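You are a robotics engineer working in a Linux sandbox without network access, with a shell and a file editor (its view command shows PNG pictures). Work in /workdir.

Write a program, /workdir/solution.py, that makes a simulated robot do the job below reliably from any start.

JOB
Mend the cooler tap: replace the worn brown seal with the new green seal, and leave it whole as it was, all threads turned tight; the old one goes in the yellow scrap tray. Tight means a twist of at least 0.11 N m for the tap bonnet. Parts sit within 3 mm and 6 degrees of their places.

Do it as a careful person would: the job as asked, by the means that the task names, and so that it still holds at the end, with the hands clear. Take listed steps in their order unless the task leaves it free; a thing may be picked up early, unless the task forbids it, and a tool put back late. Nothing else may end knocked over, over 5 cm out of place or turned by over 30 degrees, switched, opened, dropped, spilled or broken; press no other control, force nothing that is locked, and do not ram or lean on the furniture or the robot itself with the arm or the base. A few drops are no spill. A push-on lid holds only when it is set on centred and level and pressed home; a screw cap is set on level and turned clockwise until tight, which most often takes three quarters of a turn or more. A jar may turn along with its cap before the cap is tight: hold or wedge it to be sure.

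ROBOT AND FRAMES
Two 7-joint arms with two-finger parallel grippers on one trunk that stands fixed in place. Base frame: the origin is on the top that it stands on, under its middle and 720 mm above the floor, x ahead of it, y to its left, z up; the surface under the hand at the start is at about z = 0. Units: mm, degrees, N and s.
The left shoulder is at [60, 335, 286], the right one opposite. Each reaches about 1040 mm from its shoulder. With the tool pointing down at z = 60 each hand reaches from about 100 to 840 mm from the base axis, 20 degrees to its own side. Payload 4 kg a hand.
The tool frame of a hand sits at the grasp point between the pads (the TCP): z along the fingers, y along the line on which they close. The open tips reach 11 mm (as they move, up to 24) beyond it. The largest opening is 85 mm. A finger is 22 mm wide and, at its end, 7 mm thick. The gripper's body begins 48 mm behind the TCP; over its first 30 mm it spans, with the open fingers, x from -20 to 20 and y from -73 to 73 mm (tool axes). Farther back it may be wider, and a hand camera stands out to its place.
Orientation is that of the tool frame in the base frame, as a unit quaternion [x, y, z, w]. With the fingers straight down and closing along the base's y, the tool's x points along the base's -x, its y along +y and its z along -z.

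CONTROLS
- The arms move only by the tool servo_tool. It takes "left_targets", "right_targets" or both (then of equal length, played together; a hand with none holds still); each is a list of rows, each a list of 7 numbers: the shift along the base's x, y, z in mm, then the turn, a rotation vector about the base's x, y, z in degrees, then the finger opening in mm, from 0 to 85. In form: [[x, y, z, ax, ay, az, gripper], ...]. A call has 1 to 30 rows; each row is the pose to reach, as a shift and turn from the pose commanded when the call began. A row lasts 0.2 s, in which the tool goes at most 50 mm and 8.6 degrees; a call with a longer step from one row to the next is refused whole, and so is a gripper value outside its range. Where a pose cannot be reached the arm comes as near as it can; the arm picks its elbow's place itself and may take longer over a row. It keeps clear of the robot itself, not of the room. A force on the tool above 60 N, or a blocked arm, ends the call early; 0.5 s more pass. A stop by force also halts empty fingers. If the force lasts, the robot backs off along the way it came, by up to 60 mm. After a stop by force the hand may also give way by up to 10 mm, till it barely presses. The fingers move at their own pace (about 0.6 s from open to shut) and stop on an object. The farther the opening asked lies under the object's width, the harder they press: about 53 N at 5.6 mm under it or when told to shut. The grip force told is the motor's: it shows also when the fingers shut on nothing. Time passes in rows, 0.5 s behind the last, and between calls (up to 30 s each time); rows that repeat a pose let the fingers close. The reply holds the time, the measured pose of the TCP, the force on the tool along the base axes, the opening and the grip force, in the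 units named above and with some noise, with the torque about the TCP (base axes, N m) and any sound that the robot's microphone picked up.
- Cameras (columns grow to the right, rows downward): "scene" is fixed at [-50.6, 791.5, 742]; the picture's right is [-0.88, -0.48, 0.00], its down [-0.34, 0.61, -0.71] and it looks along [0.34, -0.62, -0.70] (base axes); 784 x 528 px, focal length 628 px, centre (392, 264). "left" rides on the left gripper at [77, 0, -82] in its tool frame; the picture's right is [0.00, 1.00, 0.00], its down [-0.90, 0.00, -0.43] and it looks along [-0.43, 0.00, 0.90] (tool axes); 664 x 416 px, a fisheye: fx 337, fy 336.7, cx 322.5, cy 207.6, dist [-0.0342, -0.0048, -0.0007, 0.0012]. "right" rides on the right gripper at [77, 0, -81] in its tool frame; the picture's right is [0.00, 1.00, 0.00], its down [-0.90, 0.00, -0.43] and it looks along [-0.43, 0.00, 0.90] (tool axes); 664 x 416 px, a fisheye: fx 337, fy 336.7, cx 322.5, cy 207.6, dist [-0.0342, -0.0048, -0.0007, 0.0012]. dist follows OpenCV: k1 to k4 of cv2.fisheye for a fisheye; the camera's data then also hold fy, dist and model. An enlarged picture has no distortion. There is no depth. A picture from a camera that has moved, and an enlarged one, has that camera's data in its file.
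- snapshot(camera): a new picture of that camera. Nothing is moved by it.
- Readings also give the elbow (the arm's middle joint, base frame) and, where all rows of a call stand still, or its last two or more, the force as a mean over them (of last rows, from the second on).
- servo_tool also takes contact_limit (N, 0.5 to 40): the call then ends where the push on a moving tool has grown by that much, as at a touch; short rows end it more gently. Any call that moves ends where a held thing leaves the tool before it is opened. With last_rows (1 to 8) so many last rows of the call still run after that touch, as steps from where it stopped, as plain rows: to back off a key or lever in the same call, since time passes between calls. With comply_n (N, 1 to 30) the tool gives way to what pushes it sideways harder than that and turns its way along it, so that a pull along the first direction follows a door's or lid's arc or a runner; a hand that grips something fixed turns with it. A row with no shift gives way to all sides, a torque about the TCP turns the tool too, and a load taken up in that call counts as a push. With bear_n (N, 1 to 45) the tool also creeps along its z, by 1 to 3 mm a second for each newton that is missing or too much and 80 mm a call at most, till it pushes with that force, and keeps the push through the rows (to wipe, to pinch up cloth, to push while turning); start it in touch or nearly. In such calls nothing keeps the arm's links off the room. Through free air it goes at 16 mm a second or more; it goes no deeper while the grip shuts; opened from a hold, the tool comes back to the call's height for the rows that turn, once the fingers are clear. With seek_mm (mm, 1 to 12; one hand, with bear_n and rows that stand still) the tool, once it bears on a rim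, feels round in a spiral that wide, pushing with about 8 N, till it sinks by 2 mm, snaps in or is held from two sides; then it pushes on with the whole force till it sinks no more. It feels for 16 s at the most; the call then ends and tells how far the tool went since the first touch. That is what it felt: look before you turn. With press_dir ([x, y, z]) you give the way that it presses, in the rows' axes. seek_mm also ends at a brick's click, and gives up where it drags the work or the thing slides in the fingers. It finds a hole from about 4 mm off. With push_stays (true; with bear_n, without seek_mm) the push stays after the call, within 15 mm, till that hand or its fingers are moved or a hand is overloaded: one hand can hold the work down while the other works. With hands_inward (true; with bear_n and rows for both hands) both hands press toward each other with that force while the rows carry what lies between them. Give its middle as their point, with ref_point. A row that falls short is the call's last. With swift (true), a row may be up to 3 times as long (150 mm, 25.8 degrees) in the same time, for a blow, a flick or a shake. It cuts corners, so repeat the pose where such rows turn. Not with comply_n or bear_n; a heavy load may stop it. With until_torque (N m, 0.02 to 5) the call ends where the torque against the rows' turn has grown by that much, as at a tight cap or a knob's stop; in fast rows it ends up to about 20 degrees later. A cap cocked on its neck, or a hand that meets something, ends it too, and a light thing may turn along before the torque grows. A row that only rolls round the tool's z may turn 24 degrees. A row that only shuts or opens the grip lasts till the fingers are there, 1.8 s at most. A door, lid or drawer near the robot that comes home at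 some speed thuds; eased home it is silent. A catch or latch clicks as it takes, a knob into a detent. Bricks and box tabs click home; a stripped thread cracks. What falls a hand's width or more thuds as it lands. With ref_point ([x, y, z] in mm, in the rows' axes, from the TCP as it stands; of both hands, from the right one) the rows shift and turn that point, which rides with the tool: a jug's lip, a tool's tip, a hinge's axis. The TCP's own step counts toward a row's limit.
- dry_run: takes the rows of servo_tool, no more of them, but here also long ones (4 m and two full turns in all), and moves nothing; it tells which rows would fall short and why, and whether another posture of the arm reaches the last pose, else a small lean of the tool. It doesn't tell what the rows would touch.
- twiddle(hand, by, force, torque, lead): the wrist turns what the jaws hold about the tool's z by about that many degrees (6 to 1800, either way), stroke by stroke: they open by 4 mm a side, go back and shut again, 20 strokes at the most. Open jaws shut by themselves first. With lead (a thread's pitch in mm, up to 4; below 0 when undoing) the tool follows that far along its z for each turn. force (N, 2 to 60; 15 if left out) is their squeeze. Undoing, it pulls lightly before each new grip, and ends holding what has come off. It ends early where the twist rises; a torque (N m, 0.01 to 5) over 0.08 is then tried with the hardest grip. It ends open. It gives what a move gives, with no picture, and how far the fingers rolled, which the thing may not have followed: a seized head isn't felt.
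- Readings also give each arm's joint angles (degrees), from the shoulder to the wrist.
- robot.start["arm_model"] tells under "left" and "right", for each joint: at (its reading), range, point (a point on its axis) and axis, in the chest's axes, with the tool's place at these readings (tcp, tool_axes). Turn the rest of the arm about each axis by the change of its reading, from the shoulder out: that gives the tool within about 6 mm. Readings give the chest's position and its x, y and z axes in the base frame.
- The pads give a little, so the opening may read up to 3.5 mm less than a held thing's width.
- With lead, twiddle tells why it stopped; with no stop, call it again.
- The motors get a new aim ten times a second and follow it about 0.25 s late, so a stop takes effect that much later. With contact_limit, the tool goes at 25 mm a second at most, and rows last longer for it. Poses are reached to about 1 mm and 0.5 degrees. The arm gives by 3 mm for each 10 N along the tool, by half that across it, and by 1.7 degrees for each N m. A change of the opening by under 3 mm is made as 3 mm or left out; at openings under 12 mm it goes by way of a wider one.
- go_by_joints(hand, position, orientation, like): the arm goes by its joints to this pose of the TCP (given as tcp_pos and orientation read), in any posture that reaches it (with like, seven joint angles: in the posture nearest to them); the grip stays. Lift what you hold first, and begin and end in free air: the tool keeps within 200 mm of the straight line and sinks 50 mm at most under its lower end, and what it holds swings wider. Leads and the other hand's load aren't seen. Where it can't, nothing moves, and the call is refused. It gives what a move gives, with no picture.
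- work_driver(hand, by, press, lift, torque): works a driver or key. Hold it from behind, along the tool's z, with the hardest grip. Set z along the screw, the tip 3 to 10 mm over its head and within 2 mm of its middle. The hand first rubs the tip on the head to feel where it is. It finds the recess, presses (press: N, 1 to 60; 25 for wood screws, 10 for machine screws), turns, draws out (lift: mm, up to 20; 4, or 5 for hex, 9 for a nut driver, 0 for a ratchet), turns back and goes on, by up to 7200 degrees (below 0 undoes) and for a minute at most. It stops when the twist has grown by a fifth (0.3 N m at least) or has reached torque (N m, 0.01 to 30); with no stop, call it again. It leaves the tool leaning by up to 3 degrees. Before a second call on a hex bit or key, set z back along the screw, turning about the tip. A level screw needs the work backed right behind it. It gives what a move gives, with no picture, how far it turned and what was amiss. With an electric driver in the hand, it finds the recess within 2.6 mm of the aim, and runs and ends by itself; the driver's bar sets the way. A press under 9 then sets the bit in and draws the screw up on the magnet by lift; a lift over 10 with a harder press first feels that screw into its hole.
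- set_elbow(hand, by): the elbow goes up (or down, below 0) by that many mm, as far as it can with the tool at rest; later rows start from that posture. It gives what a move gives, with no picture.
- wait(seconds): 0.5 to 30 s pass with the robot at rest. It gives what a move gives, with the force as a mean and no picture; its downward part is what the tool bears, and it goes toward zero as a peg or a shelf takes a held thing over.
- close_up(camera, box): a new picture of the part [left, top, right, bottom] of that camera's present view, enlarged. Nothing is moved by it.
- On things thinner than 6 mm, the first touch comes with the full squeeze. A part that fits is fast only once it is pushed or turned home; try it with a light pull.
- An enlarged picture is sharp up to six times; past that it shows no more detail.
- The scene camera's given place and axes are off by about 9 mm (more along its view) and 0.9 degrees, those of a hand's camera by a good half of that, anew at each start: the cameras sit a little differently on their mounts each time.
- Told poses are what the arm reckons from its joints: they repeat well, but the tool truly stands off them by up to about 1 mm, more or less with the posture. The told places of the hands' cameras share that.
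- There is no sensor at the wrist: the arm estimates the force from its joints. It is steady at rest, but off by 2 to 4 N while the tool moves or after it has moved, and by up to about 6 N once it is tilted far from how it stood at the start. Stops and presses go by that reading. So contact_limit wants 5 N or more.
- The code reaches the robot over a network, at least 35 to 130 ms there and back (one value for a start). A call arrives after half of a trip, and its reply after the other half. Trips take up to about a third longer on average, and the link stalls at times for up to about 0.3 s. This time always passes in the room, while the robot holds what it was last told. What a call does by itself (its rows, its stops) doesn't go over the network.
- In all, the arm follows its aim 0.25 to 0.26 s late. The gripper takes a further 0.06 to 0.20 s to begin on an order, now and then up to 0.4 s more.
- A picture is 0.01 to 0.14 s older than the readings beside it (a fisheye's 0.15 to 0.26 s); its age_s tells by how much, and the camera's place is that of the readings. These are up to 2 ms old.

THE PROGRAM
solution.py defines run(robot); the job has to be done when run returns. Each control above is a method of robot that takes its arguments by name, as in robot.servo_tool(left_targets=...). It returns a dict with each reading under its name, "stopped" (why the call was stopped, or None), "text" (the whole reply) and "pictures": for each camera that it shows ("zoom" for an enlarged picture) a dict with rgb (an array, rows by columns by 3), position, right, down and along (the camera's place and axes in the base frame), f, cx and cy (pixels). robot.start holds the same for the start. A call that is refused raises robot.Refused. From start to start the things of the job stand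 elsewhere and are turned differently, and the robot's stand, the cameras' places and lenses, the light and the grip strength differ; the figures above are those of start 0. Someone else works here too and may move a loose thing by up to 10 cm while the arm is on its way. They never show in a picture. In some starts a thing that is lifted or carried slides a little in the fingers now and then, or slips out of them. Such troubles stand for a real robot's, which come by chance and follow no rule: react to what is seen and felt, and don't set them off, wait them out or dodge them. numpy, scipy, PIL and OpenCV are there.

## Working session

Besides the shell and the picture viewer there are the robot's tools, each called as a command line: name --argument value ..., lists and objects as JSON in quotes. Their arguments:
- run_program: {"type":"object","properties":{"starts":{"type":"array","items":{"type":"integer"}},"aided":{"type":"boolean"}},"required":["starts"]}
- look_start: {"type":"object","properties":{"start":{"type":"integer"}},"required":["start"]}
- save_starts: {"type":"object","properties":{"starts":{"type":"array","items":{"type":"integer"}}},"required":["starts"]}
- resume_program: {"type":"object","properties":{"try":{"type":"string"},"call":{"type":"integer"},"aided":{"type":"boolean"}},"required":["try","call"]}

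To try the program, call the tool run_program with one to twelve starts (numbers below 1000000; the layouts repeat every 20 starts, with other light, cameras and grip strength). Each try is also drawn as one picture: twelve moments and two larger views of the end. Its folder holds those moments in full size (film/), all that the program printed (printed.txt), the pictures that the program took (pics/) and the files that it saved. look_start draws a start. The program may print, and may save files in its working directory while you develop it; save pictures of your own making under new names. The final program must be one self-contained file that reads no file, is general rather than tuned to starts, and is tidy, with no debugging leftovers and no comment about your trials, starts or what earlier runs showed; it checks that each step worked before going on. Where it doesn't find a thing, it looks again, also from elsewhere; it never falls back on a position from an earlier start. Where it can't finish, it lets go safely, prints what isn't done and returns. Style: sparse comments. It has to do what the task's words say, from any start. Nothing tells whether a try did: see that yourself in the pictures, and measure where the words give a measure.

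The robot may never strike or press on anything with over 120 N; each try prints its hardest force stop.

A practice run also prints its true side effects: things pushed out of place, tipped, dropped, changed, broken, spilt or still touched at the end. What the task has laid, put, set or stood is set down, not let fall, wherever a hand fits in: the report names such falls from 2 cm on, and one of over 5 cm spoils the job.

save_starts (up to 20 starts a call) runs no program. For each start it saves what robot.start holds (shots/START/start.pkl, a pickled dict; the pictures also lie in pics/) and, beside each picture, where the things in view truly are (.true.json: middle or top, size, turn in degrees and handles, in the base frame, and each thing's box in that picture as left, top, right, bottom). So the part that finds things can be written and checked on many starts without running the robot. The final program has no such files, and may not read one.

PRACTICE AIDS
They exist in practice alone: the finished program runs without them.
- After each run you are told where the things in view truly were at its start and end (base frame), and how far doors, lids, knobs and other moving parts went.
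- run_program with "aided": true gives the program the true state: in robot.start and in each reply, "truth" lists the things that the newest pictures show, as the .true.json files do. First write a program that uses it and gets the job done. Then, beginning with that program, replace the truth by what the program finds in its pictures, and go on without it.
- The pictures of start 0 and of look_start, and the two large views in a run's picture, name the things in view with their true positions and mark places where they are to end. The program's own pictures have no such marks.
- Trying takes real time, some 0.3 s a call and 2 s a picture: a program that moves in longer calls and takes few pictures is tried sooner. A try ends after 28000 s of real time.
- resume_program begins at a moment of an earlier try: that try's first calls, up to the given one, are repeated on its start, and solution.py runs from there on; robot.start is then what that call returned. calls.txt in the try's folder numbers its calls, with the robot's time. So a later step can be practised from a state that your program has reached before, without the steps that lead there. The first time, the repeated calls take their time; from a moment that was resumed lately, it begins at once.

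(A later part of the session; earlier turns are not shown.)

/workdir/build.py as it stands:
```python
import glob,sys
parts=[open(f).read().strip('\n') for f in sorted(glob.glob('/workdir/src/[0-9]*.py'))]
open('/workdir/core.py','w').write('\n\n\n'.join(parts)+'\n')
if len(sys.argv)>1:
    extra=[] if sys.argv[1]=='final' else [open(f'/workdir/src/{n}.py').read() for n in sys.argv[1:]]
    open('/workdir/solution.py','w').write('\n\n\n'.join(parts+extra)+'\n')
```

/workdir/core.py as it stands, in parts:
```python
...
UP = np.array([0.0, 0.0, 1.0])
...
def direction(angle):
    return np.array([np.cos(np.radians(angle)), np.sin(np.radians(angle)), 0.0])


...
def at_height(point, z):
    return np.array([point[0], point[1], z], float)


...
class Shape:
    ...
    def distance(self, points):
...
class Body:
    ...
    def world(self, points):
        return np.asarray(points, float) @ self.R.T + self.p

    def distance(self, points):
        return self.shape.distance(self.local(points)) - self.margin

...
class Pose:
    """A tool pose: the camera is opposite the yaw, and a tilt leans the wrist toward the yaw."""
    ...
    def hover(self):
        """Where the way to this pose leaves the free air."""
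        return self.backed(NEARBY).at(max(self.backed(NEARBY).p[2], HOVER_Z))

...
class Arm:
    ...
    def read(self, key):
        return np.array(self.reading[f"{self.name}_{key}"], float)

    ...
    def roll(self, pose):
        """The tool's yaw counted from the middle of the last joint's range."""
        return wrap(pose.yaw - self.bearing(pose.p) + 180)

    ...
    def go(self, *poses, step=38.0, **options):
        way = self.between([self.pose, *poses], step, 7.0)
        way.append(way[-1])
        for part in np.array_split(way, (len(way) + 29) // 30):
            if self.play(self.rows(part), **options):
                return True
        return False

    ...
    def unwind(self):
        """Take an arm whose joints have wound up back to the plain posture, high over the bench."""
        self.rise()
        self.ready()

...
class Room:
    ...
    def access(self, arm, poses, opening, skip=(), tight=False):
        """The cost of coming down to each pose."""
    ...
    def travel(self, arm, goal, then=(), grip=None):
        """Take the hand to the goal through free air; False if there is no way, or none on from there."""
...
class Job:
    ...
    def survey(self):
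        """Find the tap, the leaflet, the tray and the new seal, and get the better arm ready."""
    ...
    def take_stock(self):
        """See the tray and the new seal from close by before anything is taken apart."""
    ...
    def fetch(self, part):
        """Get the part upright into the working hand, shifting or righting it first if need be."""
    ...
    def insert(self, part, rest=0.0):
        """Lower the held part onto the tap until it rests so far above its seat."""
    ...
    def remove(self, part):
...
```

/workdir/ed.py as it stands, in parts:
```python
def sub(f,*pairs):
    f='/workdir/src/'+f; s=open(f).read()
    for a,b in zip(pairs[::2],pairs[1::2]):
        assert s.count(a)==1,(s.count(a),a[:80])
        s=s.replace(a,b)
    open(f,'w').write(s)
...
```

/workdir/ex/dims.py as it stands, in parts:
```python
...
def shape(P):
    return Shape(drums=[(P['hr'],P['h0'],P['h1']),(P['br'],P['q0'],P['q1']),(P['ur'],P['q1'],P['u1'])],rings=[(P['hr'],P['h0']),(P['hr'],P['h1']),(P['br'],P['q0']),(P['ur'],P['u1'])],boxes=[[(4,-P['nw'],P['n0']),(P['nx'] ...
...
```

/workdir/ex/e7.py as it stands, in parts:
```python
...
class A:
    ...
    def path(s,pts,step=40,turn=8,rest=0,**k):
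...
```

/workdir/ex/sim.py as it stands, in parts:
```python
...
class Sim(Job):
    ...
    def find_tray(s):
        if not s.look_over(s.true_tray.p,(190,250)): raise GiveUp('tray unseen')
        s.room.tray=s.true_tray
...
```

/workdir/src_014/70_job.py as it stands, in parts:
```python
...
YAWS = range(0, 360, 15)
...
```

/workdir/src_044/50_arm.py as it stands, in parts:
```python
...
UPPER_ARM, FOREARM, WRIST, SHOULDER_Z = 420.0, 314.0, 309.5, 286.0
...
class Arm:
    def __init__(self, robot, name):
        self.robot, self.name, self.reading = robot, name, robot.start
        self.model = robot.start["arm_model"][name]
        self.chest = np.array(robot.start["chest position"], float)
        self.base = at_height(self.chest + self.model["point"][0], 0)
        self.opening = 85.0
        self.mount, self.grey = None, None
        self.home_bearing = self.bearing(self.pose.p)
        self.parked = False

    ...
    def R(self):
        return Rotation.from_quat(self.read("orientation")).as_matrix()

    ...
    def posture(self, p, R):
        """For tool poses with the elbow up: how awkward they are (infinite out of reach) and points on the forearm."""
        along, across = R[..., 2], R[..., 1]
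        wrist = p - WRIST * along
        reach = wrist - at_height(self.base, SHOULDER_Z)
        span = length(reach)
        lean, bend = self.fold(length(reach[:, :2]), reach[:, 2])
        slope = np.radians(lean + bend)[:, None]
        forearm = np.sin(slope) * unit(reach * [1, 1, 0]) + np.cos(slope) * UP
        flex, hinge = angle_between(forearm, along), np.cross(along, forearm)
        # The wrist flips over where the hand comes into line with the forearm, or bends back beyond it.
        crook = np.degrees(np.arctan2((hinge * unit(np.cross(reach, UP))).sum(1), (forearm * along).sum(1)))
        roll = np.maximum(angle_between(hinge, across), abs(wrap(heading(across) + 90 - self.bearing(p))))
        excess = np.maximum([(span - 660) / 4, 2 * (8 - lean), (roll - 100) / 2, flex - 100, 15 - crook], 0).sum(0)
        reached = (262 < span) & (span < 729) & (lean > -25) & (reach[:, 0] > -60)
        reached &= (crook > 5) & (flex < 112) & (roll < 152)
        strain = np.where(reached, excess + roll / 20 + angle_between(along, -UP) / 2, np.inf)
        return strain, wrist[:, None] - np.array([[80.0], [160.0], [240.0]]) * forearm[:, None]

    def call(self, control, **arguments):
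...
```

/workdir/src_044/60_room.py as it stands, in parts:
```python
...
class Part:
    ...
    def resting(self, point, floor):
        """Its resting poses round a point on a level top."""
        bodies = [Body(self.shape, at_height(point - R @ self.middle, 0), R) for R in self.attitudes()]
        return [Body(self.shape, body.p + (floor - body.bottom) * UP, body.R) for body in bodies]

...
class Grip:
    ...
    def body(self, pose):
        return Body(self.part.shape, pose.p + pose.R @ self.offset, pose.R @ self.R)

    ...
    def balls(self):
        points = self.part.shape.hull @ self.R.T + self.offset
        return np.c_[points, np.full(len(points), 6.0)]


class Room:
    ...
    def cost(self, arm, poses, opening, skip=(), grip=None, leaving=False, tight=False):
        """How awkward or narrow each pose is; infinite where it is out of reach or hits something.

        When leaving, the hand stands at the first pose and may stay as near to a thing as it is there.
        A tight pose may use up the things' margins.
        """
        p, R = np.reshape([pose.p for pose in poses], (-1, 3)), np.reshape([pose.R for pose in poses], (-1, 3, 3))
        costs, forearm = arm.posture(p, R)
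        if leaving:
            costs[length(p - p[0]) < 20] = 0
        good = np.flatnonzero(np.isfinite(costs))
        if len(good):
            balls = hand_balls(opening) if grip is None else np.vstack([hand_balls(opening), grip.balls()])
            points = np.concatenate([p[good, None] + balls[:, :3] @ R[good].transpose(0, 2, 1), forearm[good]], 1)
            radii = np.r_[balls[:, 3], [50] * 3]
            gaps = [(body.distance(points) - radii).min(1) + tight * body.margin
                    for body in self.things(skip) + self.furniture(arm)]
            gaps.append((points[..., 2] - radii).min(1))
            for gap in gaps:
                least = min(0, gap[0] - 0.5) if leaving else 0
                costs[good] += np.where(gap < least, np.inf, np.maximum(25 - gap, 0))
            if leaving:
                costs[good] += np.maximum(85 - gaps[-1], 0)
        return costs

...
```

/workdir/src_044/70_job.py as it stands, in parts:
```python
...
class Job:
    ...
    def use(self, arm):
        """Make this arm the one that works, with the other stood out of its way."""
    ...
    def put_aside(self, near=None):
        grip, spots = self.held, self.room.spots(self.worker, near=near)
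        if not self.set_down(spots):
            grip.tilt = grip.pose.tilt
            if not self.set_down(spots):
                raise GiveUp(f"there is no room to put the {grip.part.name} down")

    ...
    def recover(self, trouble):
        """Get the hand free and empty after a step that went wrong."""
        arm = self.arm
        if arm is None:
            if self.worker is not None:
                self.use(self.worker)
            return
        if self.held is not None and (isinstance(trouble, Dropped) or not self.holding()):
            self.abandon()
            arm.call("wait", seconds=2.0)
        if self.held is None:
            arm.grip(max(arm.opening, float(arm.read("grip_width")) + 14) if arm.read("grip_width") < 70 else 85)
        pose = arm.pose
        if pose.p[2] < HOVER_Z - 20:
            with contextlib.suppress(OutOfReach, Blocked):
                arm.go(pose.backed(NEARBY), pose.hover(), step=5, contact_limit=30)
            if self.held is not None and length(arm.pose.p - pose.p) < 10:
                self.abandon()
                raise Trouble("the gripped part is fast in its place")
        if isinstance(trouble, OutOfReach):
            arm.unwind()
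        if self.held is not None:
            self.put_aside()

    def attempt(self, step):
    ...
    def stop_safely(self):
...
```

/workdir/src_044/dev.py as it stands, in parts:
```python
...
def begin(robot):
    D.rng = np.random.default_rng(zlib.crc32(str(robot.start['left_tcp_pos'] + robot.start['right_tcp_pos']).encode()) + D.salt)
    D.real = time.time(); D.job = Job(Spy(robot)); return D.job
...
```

```bash
cd /workdir; cat > /tmp/e1.py <<'E'
from ed import *
sub('src/50_arm.py',
'''        """For tool poses with the elbow up: how awkward they are (infinite out of reach) and points on the forearm."""
        along, across = R[..., 2], R[..., 1]
        wrist = p - WRIST * along
        reach = wrist - at_height(self.base, SHOULDER_Z)
''','''        """For tool poses with the elbow up: how awkward they are (infinite out of reach), the wrists and the elbows."""
        along, across = R[..., 2], R[..., 1]
        wrist = p - WRIST * along
        reach = wrist - self.shoulder
''',
'''        return strain, wrist[:, None] - np.array([[80.0], [160.0], [240.0]]) * forearm[:, None]
''','''        return strain, wrist, wrist - FOREARM * forearm
''',
'''        self.opening = 85.0
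        self.mount''','''        self.shoulder = at_height(self.base, SHOULDER_Z)
        self.opening = 85.0
        self.mount''')
sub('src/60_room.py',
'''        costs, forearm = arm.posture(p, R)
''','''        costs, wrists, elbows = arm.posture(p, R)
''',
'''            points = np.concatenate([p[good, None] + balls[:, :3] @ R[good].transpose(0, 2, 1), forearm[good]], 1)
''','''            forearm = np.linspace(wrists[good], elbows[good], 5, axis=1)[:, 1:4]
            upper_arm = np.linspace(elbows[good], arm.shoulder, 8, axis=1)[:, :6]
            points = np.concatenate([p[good, None] + balls[:, :3] @ R[good].transpose(0, 2, 1), forearm], 1)
''',
'''            gaps.append((points[..., 2] - radii).min(1))
''','''            gaps += [body.distance(upper_arm).min(1) - 80 for body in self.leaflet]
            gaps.append((points[..., 2] - radii).min(1))
''')
E
PYTHONPATH=. python3 /tmp/e1.py; python3 build.py; grep -n "posture(" src/*.py ex/*.py | grep -v take_posture; grep -n "find_leaflet" -A32 src/40_fit.py | head -60
cat > ex/t21.py <<'E'
from sim import *
# a lying seal beside the tap, in the layouts where the left arm stands by the leaflet
def one(a):
    n,yaw=a
    j=Sim(n)
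    with contextlib.redirect_stdout(io.StringIO()):
        j.survey(); j.take_stock(); j.remove(j.paddle); j.remove(j.bonnet); j.remove(j.spring); j.find_tray()
    j.old_seal.on_tap=False; j.old_seal.body=None
    part=j.new_seal; part.body=None
    pt=np.array([262.,-70,0]); b=max(part.resting(pt,0),key=lambda b:b.R[:,2]@direction(yaw))
    j.true[part]=b; part.last_seen=pt; j.moves=[]; t=time.time()
    try: j.fetch(part); r='ok'
    except (Trouble,GiveUp) as e: r='FAIL '+str(e)
    return n,yaw,r,[m[2][0]+str(m[-1]) if m[0]=='pick' else (m[1][:2].tolist(),m[-1]) for m in j.moves],round(time.time()-t)
from multiprocessing import Pool
for r in Pool(2).imap(one,[(n,y) for n in (11,2,18,12) for y in (180,150,210,90,270)]): print(*r,flush=True)
E
cd ex; timeout 560 python3 t21.py
```

```text
src/50_arm.py:88:    def posture(self, p, R):
src/60_room.py:199:        costs, forearm = arm.posture(p, R)
11 180 ok ['l-20', ([620.0, -280.0], 70), 'r0'] 4
11 150 ok ['r-20', ([580.0, -280.0], 70), 'r0'] 4
11 210 ok ['l-28', ([580.0, -280.0], 62), 'r0'] 4
11 90 ok ['r-28', ([580.0, -280.0], 62), 'r0'] 4
11 270 ok ['l-36', ([580.0, -280.0], 54), 'r0'] 4
2 180 ok ['l-20', ([540.0, -340.0], 70), 'r0'] 3
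2 150 ok ['r-20', ([600.0, -180.0], 70), 'r0'] 4
2 210 ok ['l-28', ([560.0, -300.0], 62), 'r0'] 4
2 90 ok ['r-20', ([600.0, -180.0], 70), 'r0'] 4
2 270 ok ['l-36', ([420.0, -320.0], 54), 'r0'] 5
18 180 ok ['l-20', ([540.0, -320.0], 70), 'r0'] 4
18 150 ok ['r-28', ([560.0, -280.0], 62), 'r0'] 3
18 210 ok ['l-28', ([540.0, -320.0], 62), 'r0'] 4
18 90 ok ['r0', ([560.0, -316.0], 0), 'r54', ([200.0, -100.0], -36), 'r0'] 20
18 270 ok ['l-36', ([540.0, -320.0], 54), 'r0'] 4
12 180 ok ['l-20', ([500.0, -320.0], 70), 'r0'] 3
12 150 ok ['r-20', ([580.0, -180.0], 70), 'r0'] 3
12 210 ok ['l-28', ([560.0, -260.0], 62), 'r0'] 4
12 90 ok ['r0', ([554.0, -205.0], 0), 'r-20', ([580.0, -180.0], 70), 'r0'] 18
12 270 ok ['l-36', ([580.0, -220.0], 54), 'r0'] 4Traceback (most recent call last):
  File "/tmp/e1.py", line 2, in <module>
    sub('src/50_arm.py',
    ~~~^^^^^^^^^^^^^^^^^
    '''        """For tool poses with the elbow up: how awkward they are (infinite out of reach) and points on the forearm."""
    ^^^^^^^^^^^^^^^^^^^^^^^^^^^^^^^^^^^^^^^^^^^^^^^^^^^^^^^^^^^^^^^^^^^^^^^^^^^^^^^^^^^^^^^^^^^^^^^^^^^^^^^^^^^^^^^^^^^^^^^^^^
    ...<13 lines>...
            self.opening = 85.0
            ^^^^^^^^^^^^^^^^^^^
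            self.mount''')
            ^^^^^^^^^^^^^^
  File "/workdir/ed.py", line 2, in sub
    f='/workdir/src/'+f; s=open(f).read()
                           ~~~~^^^
FileNotFoundError: [Errno 2] No such file or directory: '/workdir/src/src/50_arm.py'
```

```bash
cd /workdir; sed -i "s#sub('src/#sub('#" /tmp/e1.py; PYTHONPATH=. python3 /tmp/e1.py; python3 build.py; grep -n "find_leaflet" -A32 src/*.py | grep -v 70_job | head -50; cd ex; timeout 560 python3 t21.py
```

```text
src/30_view.py:147:def find_leaflet(views, tap):
src/30_view.py-148-    """The leaflet that stands behind the tap, from its printed face and its edges against the table."""
src/30_view.py-149-    slope = np.array([-np.sin(np.radians(SHEET_LEAN)), 0, np.cos(np.radians(SHEET_LEAN))])
src/30_view.py-150-    side = np.array([0, 1.0, 0])
src/30_view.py-151-    along, rise = np.linspace(-200, 200, 14), np.linspace(10, 230, 7)
src/30_view.py-152-    face = np.array([y * side + h * slope for y in along[::2] for h in rise[1::2]])
src/30_view.py-153-    inside = np.array([y * side + 5 * slope for y in along] + [y * side + h * slope for y in (-205, 205) for h in rise])
src/30_view.py-154-    outward = np.array([[1.0, 0, 0]] * len(along) + [s * side for s in (-1, 1) for _ in rise])
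src/30_view.py-155-    images = []
src/30_view.py-156-    for view in views:
src/30_view.py-157-        white = view.mask("white").astype(np.uint8)
src/30_view.py-158-        paper = cv2.morphologyEx(white, cv2.MORPH_CLOSE, np.ones((11, 11)))
src/30_view.py-159-        ink = np.minimum(cv2.blur((paper - white).astype(np.float32), (41, 41)) * 15, 1)
src/30_view.py-160-        images.append((view, paper.astype(np.float32), ink, view.mask("table")))
src/30_view.py-161-
src/30_view.py-162-    def score(places, gap):
src/30_view.py-163-        R = turn(places[:, 2:] * UP)
src/30_view.py-164-        feet = places * [1, 1, 0]
src/30_view.py-165-
src/30_view.py-166-        def put(points):
src/30_view.py-167-            return np.einsum("nij,kj->nki", R, points) + feet[:, None]
src/30_view.py-168-
src/30_view.py-169-        total = 0
src/30_view.py-170-        for view, paper, ink, table in images:
src/30_view.py-171-            edge = view.sample(paper, put(inside - outward * gap / 2))
src/30_view.py-172-            edge *= view.sample(table, put(inside + outward * (gap + 12)))
src/30_view.py-173-            total = total + edge.mean(1) * (0.2 + view.sample(ink, put(face)).mean(1))
src/30_view.py-174-        return total
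src/30_view.py-175-
src/30_view.py-176-    facings = heading(tap.R[:, 0]) + np.arange(-56, 57, 4)
src/30_view.py-177-    offsets = grid(np.arange(60, 400, 12), np.arange(-300, 301, 20), facings).reshape(-1, 3)
src/30_view.py-178-    feet = tap.p - np.einsum("nij,nj->ni", turn(offsets[:, 2:] * UP), offsets * [1, 1, 0])
src/30_view.py-179-    places = np.c_[feet[:, :2], offsets[:, 2]]
--
11 180 ok ['r0', ([590.0, -314.0], 0), 'r46', ([200.0, -60.0], -44), 'r0'] 18
11 150 ok ['r-20', ([580.0, -280.0], 70), 'r0'] 4
11 210 ok ['r0', ([598.0, -311.0], 0), 'r46', ([200.0, -60.0], -44), 'r0'] 17
11 90 ok ['r-28', ([580.0, -280.0], 62), 'r0'] 3
11 270 ok ['r0', ([588.0, -245.0], 0), 'r46', ([200.0, -100.0], -44), 'r0'] 18
2 180 ok ['l-20', ([520.0, -260.0], 70), 'r0'] 3
2 150 ok ['r-20', ([600.0, -180.0], 70), 'r0'] 4
2 210 ok ['l-28', ([520.0, -300.0], 62), 'r0'] 3
2 90 ok ['r-20', ([600.0, -180.0], 70), 'r0'] 3
2 270 ok ['l-36', ([480.0, -300.0], 54), 'r0'] 4
18 180 ok ['l-20', ([560.0, -280.0], 70), 'r0'] 3
18 150 ok ['r-28', ([560.0, -280.0], 62), 'r0'] 4
18 210 ok ['l-28', ([520.0, -280.0], 62), 'r0'] 3
18 90 ok ['r0', ([560.0, -316.0], 0), 'r54', ([200.0, -100.0], -36), 'r0'] 18
18 270 ok ['l-36', ([500.0, -340.0], 54), 'r0'] 4
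12 180 ok ['l-20', ([580.0, -340.0], 70), 'r0'] 3
12 150 ok ['r-20', ([580.0, -180.0], 70), 'r0'] 4
12 210 ok ['l-28', ([580.0, -300.0], 62), 'r0'] 4
12 90 ok ['r0', ([554.0, -205.0], 0), 'r-20', ([580.0, -180.0], 70), 'r0'] 16
12 270 ok ['l-36', ([580.0, -180.0], 54), 'r0'] 4
```

```bash
cd /workdir; cat src/drop.py; echo ---; cat src/exp1.py; echo ---; cat src/dev.py; echo ---; cat build.py; python3 - <<'E'
import sys; sys.path.insert(0,'/workdir/ex')
from sim import *
j=Sim(11); arm=j.arms[0]
R=Rotation.from_quat([-0.407,0.714,-0.283,-0.495]).as_matrix(); p=np.array([544.8,-233.3,149.9])
print(arm.posture(p[None],R[None]), arm.shoulder)
with contextlib.redirect_stdout(io.StringIO()): j.survey()
for b in j.room.leaflet: print(b.p,b.R[:,0],b.world(b.shape.hull).round()[[0,1,2,3,4,5,6,7]])
print(j.robot.T['cooler tap leaflet'])
E
```

```text
D.drop, D.salt, D.most = 0.45, 2, 3
---
def run(robot):
    spy = Spy(robot); j = D.job = Job(spy)
    j.survey(); j.remove(j.paddle)
    arm, part = j.arm, j.bonnet
    arm.opening = part.opening
    j.over_tap(part); j.measure_axis(BONNET, part.seat, [j.old_seal.body])
    first, last = j.strokes()
    pose = arm.rolled(part.body.world((part.grip + part.depth) * UP), 0)
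    arm.go(pose.at(HOVER_Z)); arm.opening = 54; arm.go(pose, step=10)
    def yaw():
        spy.snapshot(camera=arm.name); t = D.T['tap bonnet']; return t['yaw'], t['centre'][2]
    def roll(by, n=6):
        arm.play([(0, 0, 0, 0, 0, by * min(k, n) / n) for k in range(1, n + 5)])
        return float(arm.read('torque')[2])
    def probe(r, opening):
        j.roll_to(np.clip(r, first + 25, last))
        t0 = roll(-6, 3); w = arm.grip(opening); tg = roll(0, 1); gf = arm.read('grasp_force')
        t1 = roll(-5, 5); f1 = arm.read('ft_force'); p1 = arm.pose.p; t1b = roll(-5, 5); arm.grip(54); t2 = roll(0, 1); t3 = roll(-4, 2)
        say(f'probe roll {r} open {opening} w {w} gf {gf}: free {t0} grip {tg} turn {t1} {t1b} open {t2} free {t3}', f1, p1 - arm.pose.p, yaw())
    say('yaw', yaw())
    for r in (-70, 0, 50, 110):
        probe(r, 36.5)
    for r in (-70, 0, 50, 110):
        probe(r, 0)
    for k in range(2):
        j.roll_to(first); arm.grip(0); arm.nudge(PITCH * (last - first) / 360, last - first, swing=20); arm.grip(54)
    say('loose', yaw())
    for r in (-70, 0, 50, 110):
        probe(r, 36.5)
    for r in (-70, 0, 50, 110):
        probe(r, 0)
    for k in range(3):
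        j.roll_to(last); arm.grip(36.5); s = arm.nudge(-PITCH * (last - first) / 360 * (k < 2), first - last, swing=10); t = arm.read('torque')[2]; arm.grip(54)
        say('stroke', s, t, yaw())
    for r in (0, 50):
        probe(r, 0)
    j.leave_tap(); say('END'); print(' ' * 3000)
---
# ---- development only: logging against the truth
import pickle, time, traceback, sys, zlib
np.set_printoptions(suppress=True, precision=1, linewidth=200)
NAMES = {'paddle': 'blue tap paddle', 'bonnet': 'tap bonnet', 'spring': 'tap spring', 'worn seal': 'worn brown seal', 'new seal': 'new green seal'}
class D: t = 0; T = {}; log = []; job = None; rel = None; held = None; calls = 0; trace = []; drop = 0; salt = 0; most = 3; rng = None; due = None
def say(*a): print(f'[{D.t:5.0f} #{D.calls}]', *a)
def where(name):
    t = D.T.get(name); return t and f"{name} {t['centre']} tilt {t['tilt']} yaw {t['yaw']}"
class Spy:
    def __init__(s, r): s.r = r; s.start = r.start; s.Refused = r.Refused; s.note(r.start)
    def note(s, r):
        D.t = r.get('time', D.t); j = D.job
        held = NAMES[j.held.part.name] if j and j.held else None
        if held != D.held:
            D.rel = None; D.held = held; D.due = None
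            if held and D.most > 0 and D.rng.uniform() < D.drop: D.due = int(D.rng.integers(5, 32))
        for t in r.get('truth', []):
            if 'centre' not in t or t['name'] == 'thing': continue
            o = D.T.get(t['name']); D.T[t['name']] = t
            if t['name'] == held:
                h = j.arm.name
                if h + '_tcp_pos' not in r: continue
                R = Rotation.from_quat(r[h + '_orientation']).as_matrix()
                rel = np.r_[(np.array(t['centre']) - r[h + '_tcp_pos']) @ R, t['tilt'] if abs(j.held.tilt - j.held.pose.tilt) < 5 else 0]
                if D.rel is None: D.rel = rel
                elif np.abs(rel - D.rel).max() > 2.6 and abs(j.held.pose.tilt) < 5: say('SLID', held, D.rel, rel, 'at', r[h + '_tcp_pos']); D.rel = rel
            elif o and np.abs(np.array(o['centre']) - t['centre']).max() > 12: say('MOVED', t['name'], o['centre'], t['centre'], 'tilt', t['tilt'], 'yaw', t['yaw'])
    def __getattr__(s, k):
        def f(**a):
            h = a.get('hand') or ('left' if 'left_targets' in a else 'right'); fake = False
            if k == 'servo_tool' and D.due is not None and D.job.held and len(a) == 1 and a[h + '_targets'][-1][6] == 0:
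                rows = a[h + '_targets']
                if D.due < len(rows):
                    rows = rows[:D.due + 2]
                    for row in rows[D.due:]: row[6] = D.job.held.opening
                    a = {h + '_targets': rows}; fake = True; D.due = None; D.most -= 1
                else: D.due -= len(rows)
            try: r = getattr(s.r, k)(**a)
            except s.Refused as e: say('REFUSED', k, e); raise
            D.calls += 1
            if k == 'dry_run':
                for q in r:
                    if 'fall short' in q: say('dry', str(r[q])[:200])
                return r
            if fake: r = dict(r, stopped='PROVOKED: the held thing left the tool'); D.rel = None
            s.note(r)
            if h + '_tcp_pos' in r and k != 'snapshot':
                D.trace.append(f"#{D.calls} t{D.t:.0f} {sys._getframe(3).f_code.co_name}/{sys._getframe(4).f_code.co_name} {k} {h} {r[h + '_tcp_pos']} F{r[h + '_ft_force']} T{r[h + '_torque']} w{r[h + '_grip_width']} j{np.round(r[h + '_joint angles']).astype(int)} | " + ' '.join(f"{n[:3]}{D.T[m]['centre']}/{D.T[m]['tilt']}" for n, m in NAMES.items() if m in D.T) + ' ' + str(r['stopped'] or '')[:60])
            if k in ('servo_tool', 'go_by_joints') and (r['stopped'] or r.get('heard') or 'out of reach' in r['text'] or k == 'go_by_joints'):
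                say(k, {q: v for q, v in a.items() if q in ('contact_limit', 'until_torque', 'seek_mm')}, h, r[h + '_tcp_pos'], 'F', r[h + '_ft_force'], 'Tz', r[h + '_torque'][2], 'w', r[h + '_grip_width'], np.round(r[h + '_joint angles']).astype(int), (r['stopped'] or '')[:200].replace('the force on the tool changed by as much as was asked', 'TOUCH').split('; the')[0], r.get('heard', ''), 'OOR' * ('out of reach' in r['text']))
            return r
        return f
_fit = fit
def sname(sh): return [k for k, v in globals().items() if v is sh][0]
def pack(v):
    if not hasattr(v, 'packed'): v.packed = dict(jpg=cv2.imencode('.jpg', (v.rgb - 3).astype(np.uint8), [1, 97])[1], cam=dict(p=v.p, R=v.R, focal=v.focal, centre=v.centre, dist=v.dist, grey=v.grey), hand=v.hand and (v.hand.p, v.hand.R, float(D.job.arm.read('grip_width'))))
    return v.packed
def fit(views, guesses, reach, slides=LEVEL, spins=(), others=(), colour=None):
    t = time.process_time(); body, score = _fit(views, guesses, reach, slides, spins, others, colour)
    shape = sname(body.shape); fr = sys._getframe(1)
    while fr.f_code.co_name.startswith('<'): fr = fr.f_back
    part = fr.f_locals.get('part'); fn = fr.f_code.co_name
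    if shape == 'TAP': return body, score
    name = NAMES[part.name] if part else {'TRAY': 'yellow scrap tray'}.get(shape, 'tap bonnet')
    tr = D.T.get(name) if shape != 'RIM' else D.T.get('worn brown seal'); hull = body.shape.hull; c = body.world((hull.min(0) + hull.max(0)) / 2 if shape != 'HEAD' else [0, 0, 69])
    if fn != 'judge' or score > 0.15: say('fit', fn, shape, len(views), len(guesses), 'p', body.p, 'yaw', round(heading(body.R[:, 0]), 1), 'tilt', round(angle_between(body.R[:, 2], UP)), 'score', round(score, 2), f"err {c - tr['centre']} {tr['yaw']} {tr['tilt']}" if tr else '', 'cpu', round(time.process_time() - t, 1), 'log', len(D.log))
    D.log.append(dict(fn=fn, name=name, shape=shape, **pack(views[0]), views=[pack(v) for v in views], guess=[(g.p, g.R) for g in guesses[:150]], n=len(guesses), place=fr.f_locals.get('place'), args=(reach, slides, spins), colour=colour, others=[(sname(o.shape), o.p.copy(), o.R) for o in others], body=(body.p.copy(), body.R), score=score, truth=tr))
    return body, score
_cal = calibrate
def calibrate(views, centre):
    m = _cal(views, centre); say('calibrate', centre, len(views), None if m is None else np.round(m, 2).tolist(), views[0].grey); return m
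def _trace(cls, n):
    f = getattr(cls, n)
    def g(s, *a, **k):
        name = s.held.part.name if s.held else None
        r = f(s, *a, **k); name = name or (s.held.part.name if s.held else a and getattr(a[0], 'name', None))
        say(n, '->', r.p if isinstance(r, Pose) else r, s.arm.name, s.arm.pose.p, round(s.arm.roll(s.arm.pose)), round(s.arm.pose.tilt), 'TIGHT' * bool(s.held and s.held.tight), '|', where(NAMES.get(name)) if name else ''); return r
    setattr(cls, n, g)
for _n in ('pick', 'set_down', 'twist', 'strokes', 'search', 'insert'): _trace(Job, _n)
_bare = Job.is_bare
def _is_bare(s, spot):
    r = _bare(s, spot)
    if not r: say('NOT BARE', spot)
    return r
Job.is_bare = _is_bare
def begin(robot):
    D.rng = np.random.default_rng(zlib.crc32(str(robot.start['left_tcp_pos'] + robot.start['right_tcp_pos']).encode()) + D.salt)
    D.real = time.time(); D.job = Job(Spy(robot)); return D.job
def end():
    pickle.dump(D.log, open('log.pkl', 'wb')); open('trace.txt', 'w').write('\n'.join(D.trace)); say('END real', round(time.time() - D.real), '|', *[where(n) for n in NAMES.values()]); print(' ' * 3000)
def run(robot):
    try: begin(robot).run()
    except Exception: traceback.print_exc(file=sys.stdout)
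    end()
---
import glob,sys
parts=[open(f).read().strip('\n') for f in sorted(glob.glob('/workdir/src/[0-9]*.py'))]
open('/workdir/core.py','w').write('\n\n\n'.join(parts)+'\n')
if len(sys.argv)>1:
    extra=[] if sys.argv[1]=='final' else [open(f'/workdir/src/{n}.py').read() for n in sys.argv[1:]]
    open('/workdir/solution.py','w').write('\n\n\n'.join(parts+extra)+'\n')
(array([57.3]), array([[692.2,  16.3, 258.3]]), array([[428.8, 147. , 368.5]])) [ 59.9 330.  286. ]
[339. 106.   0.] [ 0.  -0.9  0.4] [[128. 127. -13.]
 [125. 260. 252.]
 [548. 138. -13.]
 [545. 271. 252.]
 [129. 101.   0.]
 [126. 233. 266.]
 [549. 111.   0.]
 [545. 244. 266.]]
[339. 106.   0.] [ 0. -1.  0.] [[124. 295.   0.]
 [124. 295. 265.]
 [544. 306.   0.]
 [544. 306. 265.]
 [126. 230.   0.]
 [126. 230. 265.]
 [546. 241.   0.]
 [546. 241. 265.]]
{'name': 'cooler tap leaflet', 'centre': [337.0, 202.0, 133.0], 'size': [420.0, 193.0, 265.0], 'yaw': 2.0, 'tilt': 0, 'foot_top_z': [0.0, 265.0], 'box': [305, -155, 675, 395]}
```

```bash
cd /workdir; cat > /tmp/e1.py <<'E'
from ed import *
sub('70_job.py',
'''        if isinstance(trouble, OutOfReach):
            arm.unwind()
        if self.held is not None:
            self.put_aside()
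''','''        if isinstance(trouble, (OutOfReach, Blocked)):
            arm.unwind()
        if self.held is not None:
            if isinstance(trouble, Blocked):
                self.held.tilt = self.held.pose.tilt
            self.put_aside()
''')
E
PYTHONPATH=. python3 /tmp/e1.py
cat > src/lean.py <<'E'
def run(robot):
    try:
        j = begin(robot); j.survey(); j.take_stock()
        arm = j.arms[0]; j.use(arm); arm.opening = 30; room = j.room
        spots = room.spots(j.worker); rng = np.random.default_rng(1)
        poses = [Pose(spot + 45 * UP, yaw, tilt) for _, spot in spots for yaw in YAWS for tilt in (70, 54, 30, -30)]
        costs = room.access(arm, poses, 44)
        poses = [p for p, c in zip(poses, costs) if np.isfinite(c)]
        def gap(elbow): return min(b.distance(np.linspace(elbow, arm.shoulder, 30)[:22]).min() for b in room.leaflet)
        _, _, elbows = arm.posture(np.array([p.p for p in poses]), np.array([p.R for p in poses]))
        gaps = np.array([gap(e) for e in elbows]); order = np.argsort(gaps)[:max(len(poses) // 6, 8)]
        say(len(poses), 'poses; gaps', gaps.min(), gaps.max())
        for i in [order[0], *rng.permutation(order)[:7]]:
            pose = poses[i]
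            try:
                ok = room.travel(arm, pose.hover(), then=[pose])
                if ok: arm.go(pose)
                say('pose', ok, pose.p, round(arm.roll(pose)), pose.tilt, 'model', elbows[i], round(gaps[i]), 'real', arm.read('elbow'), round(gap(arm.read('elbow'))), np.round(arm.read('joint angles')), [l for l in arm.reading['text'].split('\n') if 'lean' in l or 'hardest' in l])
                if ok: arm.go(pose.hover())
            except Trouble as e:
                say('TROUBLE', e); j.recover(e)
        j.stop_safely()
    except Exception: traceback.print_exc(file=sys.stdout)
    end()
E
python3 build.py dev lean; cat sh.sh
```

```text
#!/bin/bash
# sh.sh RUN : short story of each start
for d in /workdir/runs/$1_*; do echo "== $(basename $d) $(grep -c '^done' $d/printed.txt) done; $(grep END $d/printed.txt)"; grep -E "SLID|MOVED|PROVOKED|trying again|Stopped|Traceback|Error|REFUSED|NOT BARE|OOR|dry|could not|blocked" $d/printed.txt | cut -c1-${2:-200} | head -${3:-8}; done
```

run_program --starts '[271,262,258,252,263,251]' --aided true

```text
start 271: the program ran to its end; ended at 184 s after 112 calls; force stops 0; side effects: none; picture: runs/046_start271/film.png
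truly, at the start (base frame, mm): new green seal middle [165.0, -83.0, 31.0], turned 141.0 degrees; tap bonnet middle [350.0, -62.0, 69.0], turned 0.0 degrees; blue tap paddle middle [350.0, -83.0, 97.0], turned 0.0 degrees; yellow scrap tray inside top [570.0, -42.0, 4.0], turned 0.0 degrees; cooler tap leaflet middle [337.0, 202.0, 133.0], turned 2.0 degrees; yellow scrap tray middle [570.0, -42.0, 13.0], turned 0.0 degrees
truly, at the end (base frame, mm): new green seal middle [165.0, -83.0, 31.0], turned 141.0 degrees; tap bonnet middle [350.0, -62.0, 69.0], turned 0.0 degrees; blue tap paddle middle [350.0, -83.0, 97.0], turned 0.0 degrees; yellow scrap tray inside top [570.0, -42.0, 4.0], turned 0.0 degrees; cooler tap leaflet middle [337.0, 202.0, 133.0], turned 2.0 degrees

start 262: the program ran to its end; ended at 201 s after 115 calls; force stops 0; side effects: none; picture: runs/046_start262/film.png
truly, at the start (base frame, mm): new green seal middle [444.0, -33.0, 31.0], turned -104.0 degrees; tap bonnet middle [350.0, -62.0, 69.0], turned 0.0 degrees; blue tap paddle middle [350.0, -83.0, 97.0], turned 0.0 degrees; yellow scrap tray inside top [570.0, -42.0, 4.0], turned 0.0 degrees; cooler tap leaflet middle [401.0, 229.0, 133.0], turned 16.0 degrees; yellow scrap tray middle [570.0, -42.0, 13.0], turned 0.0 degrees
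truly, at the end (base frame, mm): new green seal middle [444.0, -33.0, 31.0], turned -104.0 degrees; tap bonnet middle [350.0, -62.0, 69.0], turned 0.0 degrees; blue tap paddle middle [350.0, -83.0, 97.0], turned 0.0 degrees; yellow scrap tray inside top [570.0, -42.0, 4.0], turned 0.0 degrees; cooler tap leaflet middle [401.0, 229.0, 133.0], turned 16.0 degrees

start 258: the program ran to its end; ended at 181 s after 108 calls; force stops 0; side effects: none; picture: runs/046_start258/film.png
truly, at the start (base frame, mm): new green seal middle [223.0, -22.0, 31.0], turned -98.0 degrees; tap bonnet middle [350.0, -62.0, 69.0], turned 0.0 degrees; blue tap paddle middle [350.0, -83.0, 97.0], turned 0.0 degrees; yellow scrap tray inside top [570.0, -42.0, 4.0], turned 0.0 degrees; cooler tap leaflet middle [415.0, 197.0, 133.0], turned 15.0 degrees; yellow scrap tray middle [570.0, -42.0, 13.0], turned 0.0 degrees
truly, at the end (base frame, mm): new green seal middle [223.0, -22.0, 31.0], turned -98.0 degrees; tap bonnet middle [350.0, -62.0, 69.0], turned 0.0 degrees; blue tap paddle middle [350.0, -83.0, 97.0], turned 0.0 degrees; yellow scrap tray inside top [570.0, -42.0, 4.0], turned 0.0 degrees; yellow scrap tray middle [570.0, -42.0, 13.0], turned 0.0 degrees; cooler tap leaflet middle [415.0, 197.0, 133.0], turned 15.0 degrees

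start 252: the program ran to its end; ended at 195 s after 117 calls; force stops 0; side effects: none; picture: runs/046_start252/film.png
truly, at the start (base frame, mm): new green seal middle [358.0, -167.0, 31.0], turned -79.0 degrees; tap bonnet middle [350.0, -62.0, 69.0], turned 0.0 degrees; blue tap paddle middle [350.0, -83.0, 97.0], turned 0.0 degrees; yellow scrap tray inside top [570.0, -42.0, 4.0], turned 0.0 degrees; cooler tap leaflet middle [450.0, 174.0, 133.0], turned 11.0 degrees; yellow scrap tray middle [570.0, -42.0, 13.0], turned 0.0 degrees
truly, at the end (base frame, mm): new green seal middle [358.0, -167.0, 31.0], turned -79.0 degrees; tap bonnet middle [350.0, -62.0, 69.0], turned 0.0 degrees; blue tap paddle middle [350.0, -83.0, 97.0], turned 0.0 degrees; yellow scrap tray inside top [570.0, -42.0, 4.0], turned 0.0 degrees; cooler tap leaflet middle [450.0, 174.0, 133.0], turned 11.0 degrees

start 263: the program ran to its end; ended at 184 s after 112 calls; force stops 0; side effects: none; picture: runs/046_start263/film.png
truly, at the start (base frame, mm): new green seal middle [175.0, 21.0, 31.0], turned 116.0 degrees; tap bonnet middle [350.0, -62.0, 69.0], turned 0.0 degrees; blue tap paddle middle [350.0, -83.0, 97.0], turned 0.0 degrees; yellow scrap tray inside top [570.0, -42.0, 4.0], turned 0.0 degrees; cooler tap leaflet middle [433.0, 213.0, 133.0], turned -15.0 degrees; yellow scrap tray middle [570.0, -42.0, 13.0], turned 0.0 degrees
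truly, at the end (base frame, mm): new green seal middle [175.0, 21.0, 31.0], turned 116.0 degrees; tap bonnet middle [350.0, -62.0, 69.0], turned 0.0 degrees; blue tap paddle middle [350.0, -83.0, 97.0], turned 0.0 degrees; yellow scrap tray inside top [570.0, -42.0, 4.0], turned 0.0 degrees; cooler tap leaflet middle [433.0, 213.0, 133.0], turned -15.0 degrees

start 251: the program ran to its end; ended at 183 s after 115 calls; force stops 0; side effects: none; picture: runs/046_start251/film.png
truly, at the start (base frame, mm): new green seal middle [165.0, -83.0, 31.0], turned 141.0 degrees; tap bonnet middle [350.0, -62.0, 69.0], turned 0.0 degrees; blue tap paddle middle [350.0, -83.0, 97.0], turned 0.0 degrees; yellow scrap tray inside top [570.0, -42.0, 4.0], turned 0.0 degrees; cooler tap leaflet middle [337.0, 202.0, 133.0], turned 2.0 degrees; yellow scrap tray middle [570.0, -42.0, 13.0], turned 0.0 degrees
truly, at the end (base frame, mm): new green seal middle [165.0, -83.0, 31.0], turned 141.0 degrees; tap bonnet middle [350.0, -62.0, 69.0], turned 0.0 degrees; blue tap paddle middle [350.0, -83.0, 97.0], turned 0.0 degrees; yellow scrap tray inside top [570.0, -42.0, 4.0], turned 0.0 degrees; cooler tap leaflet middle [337.0, 202.0, 133.0], turned 2.0 degrees
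```

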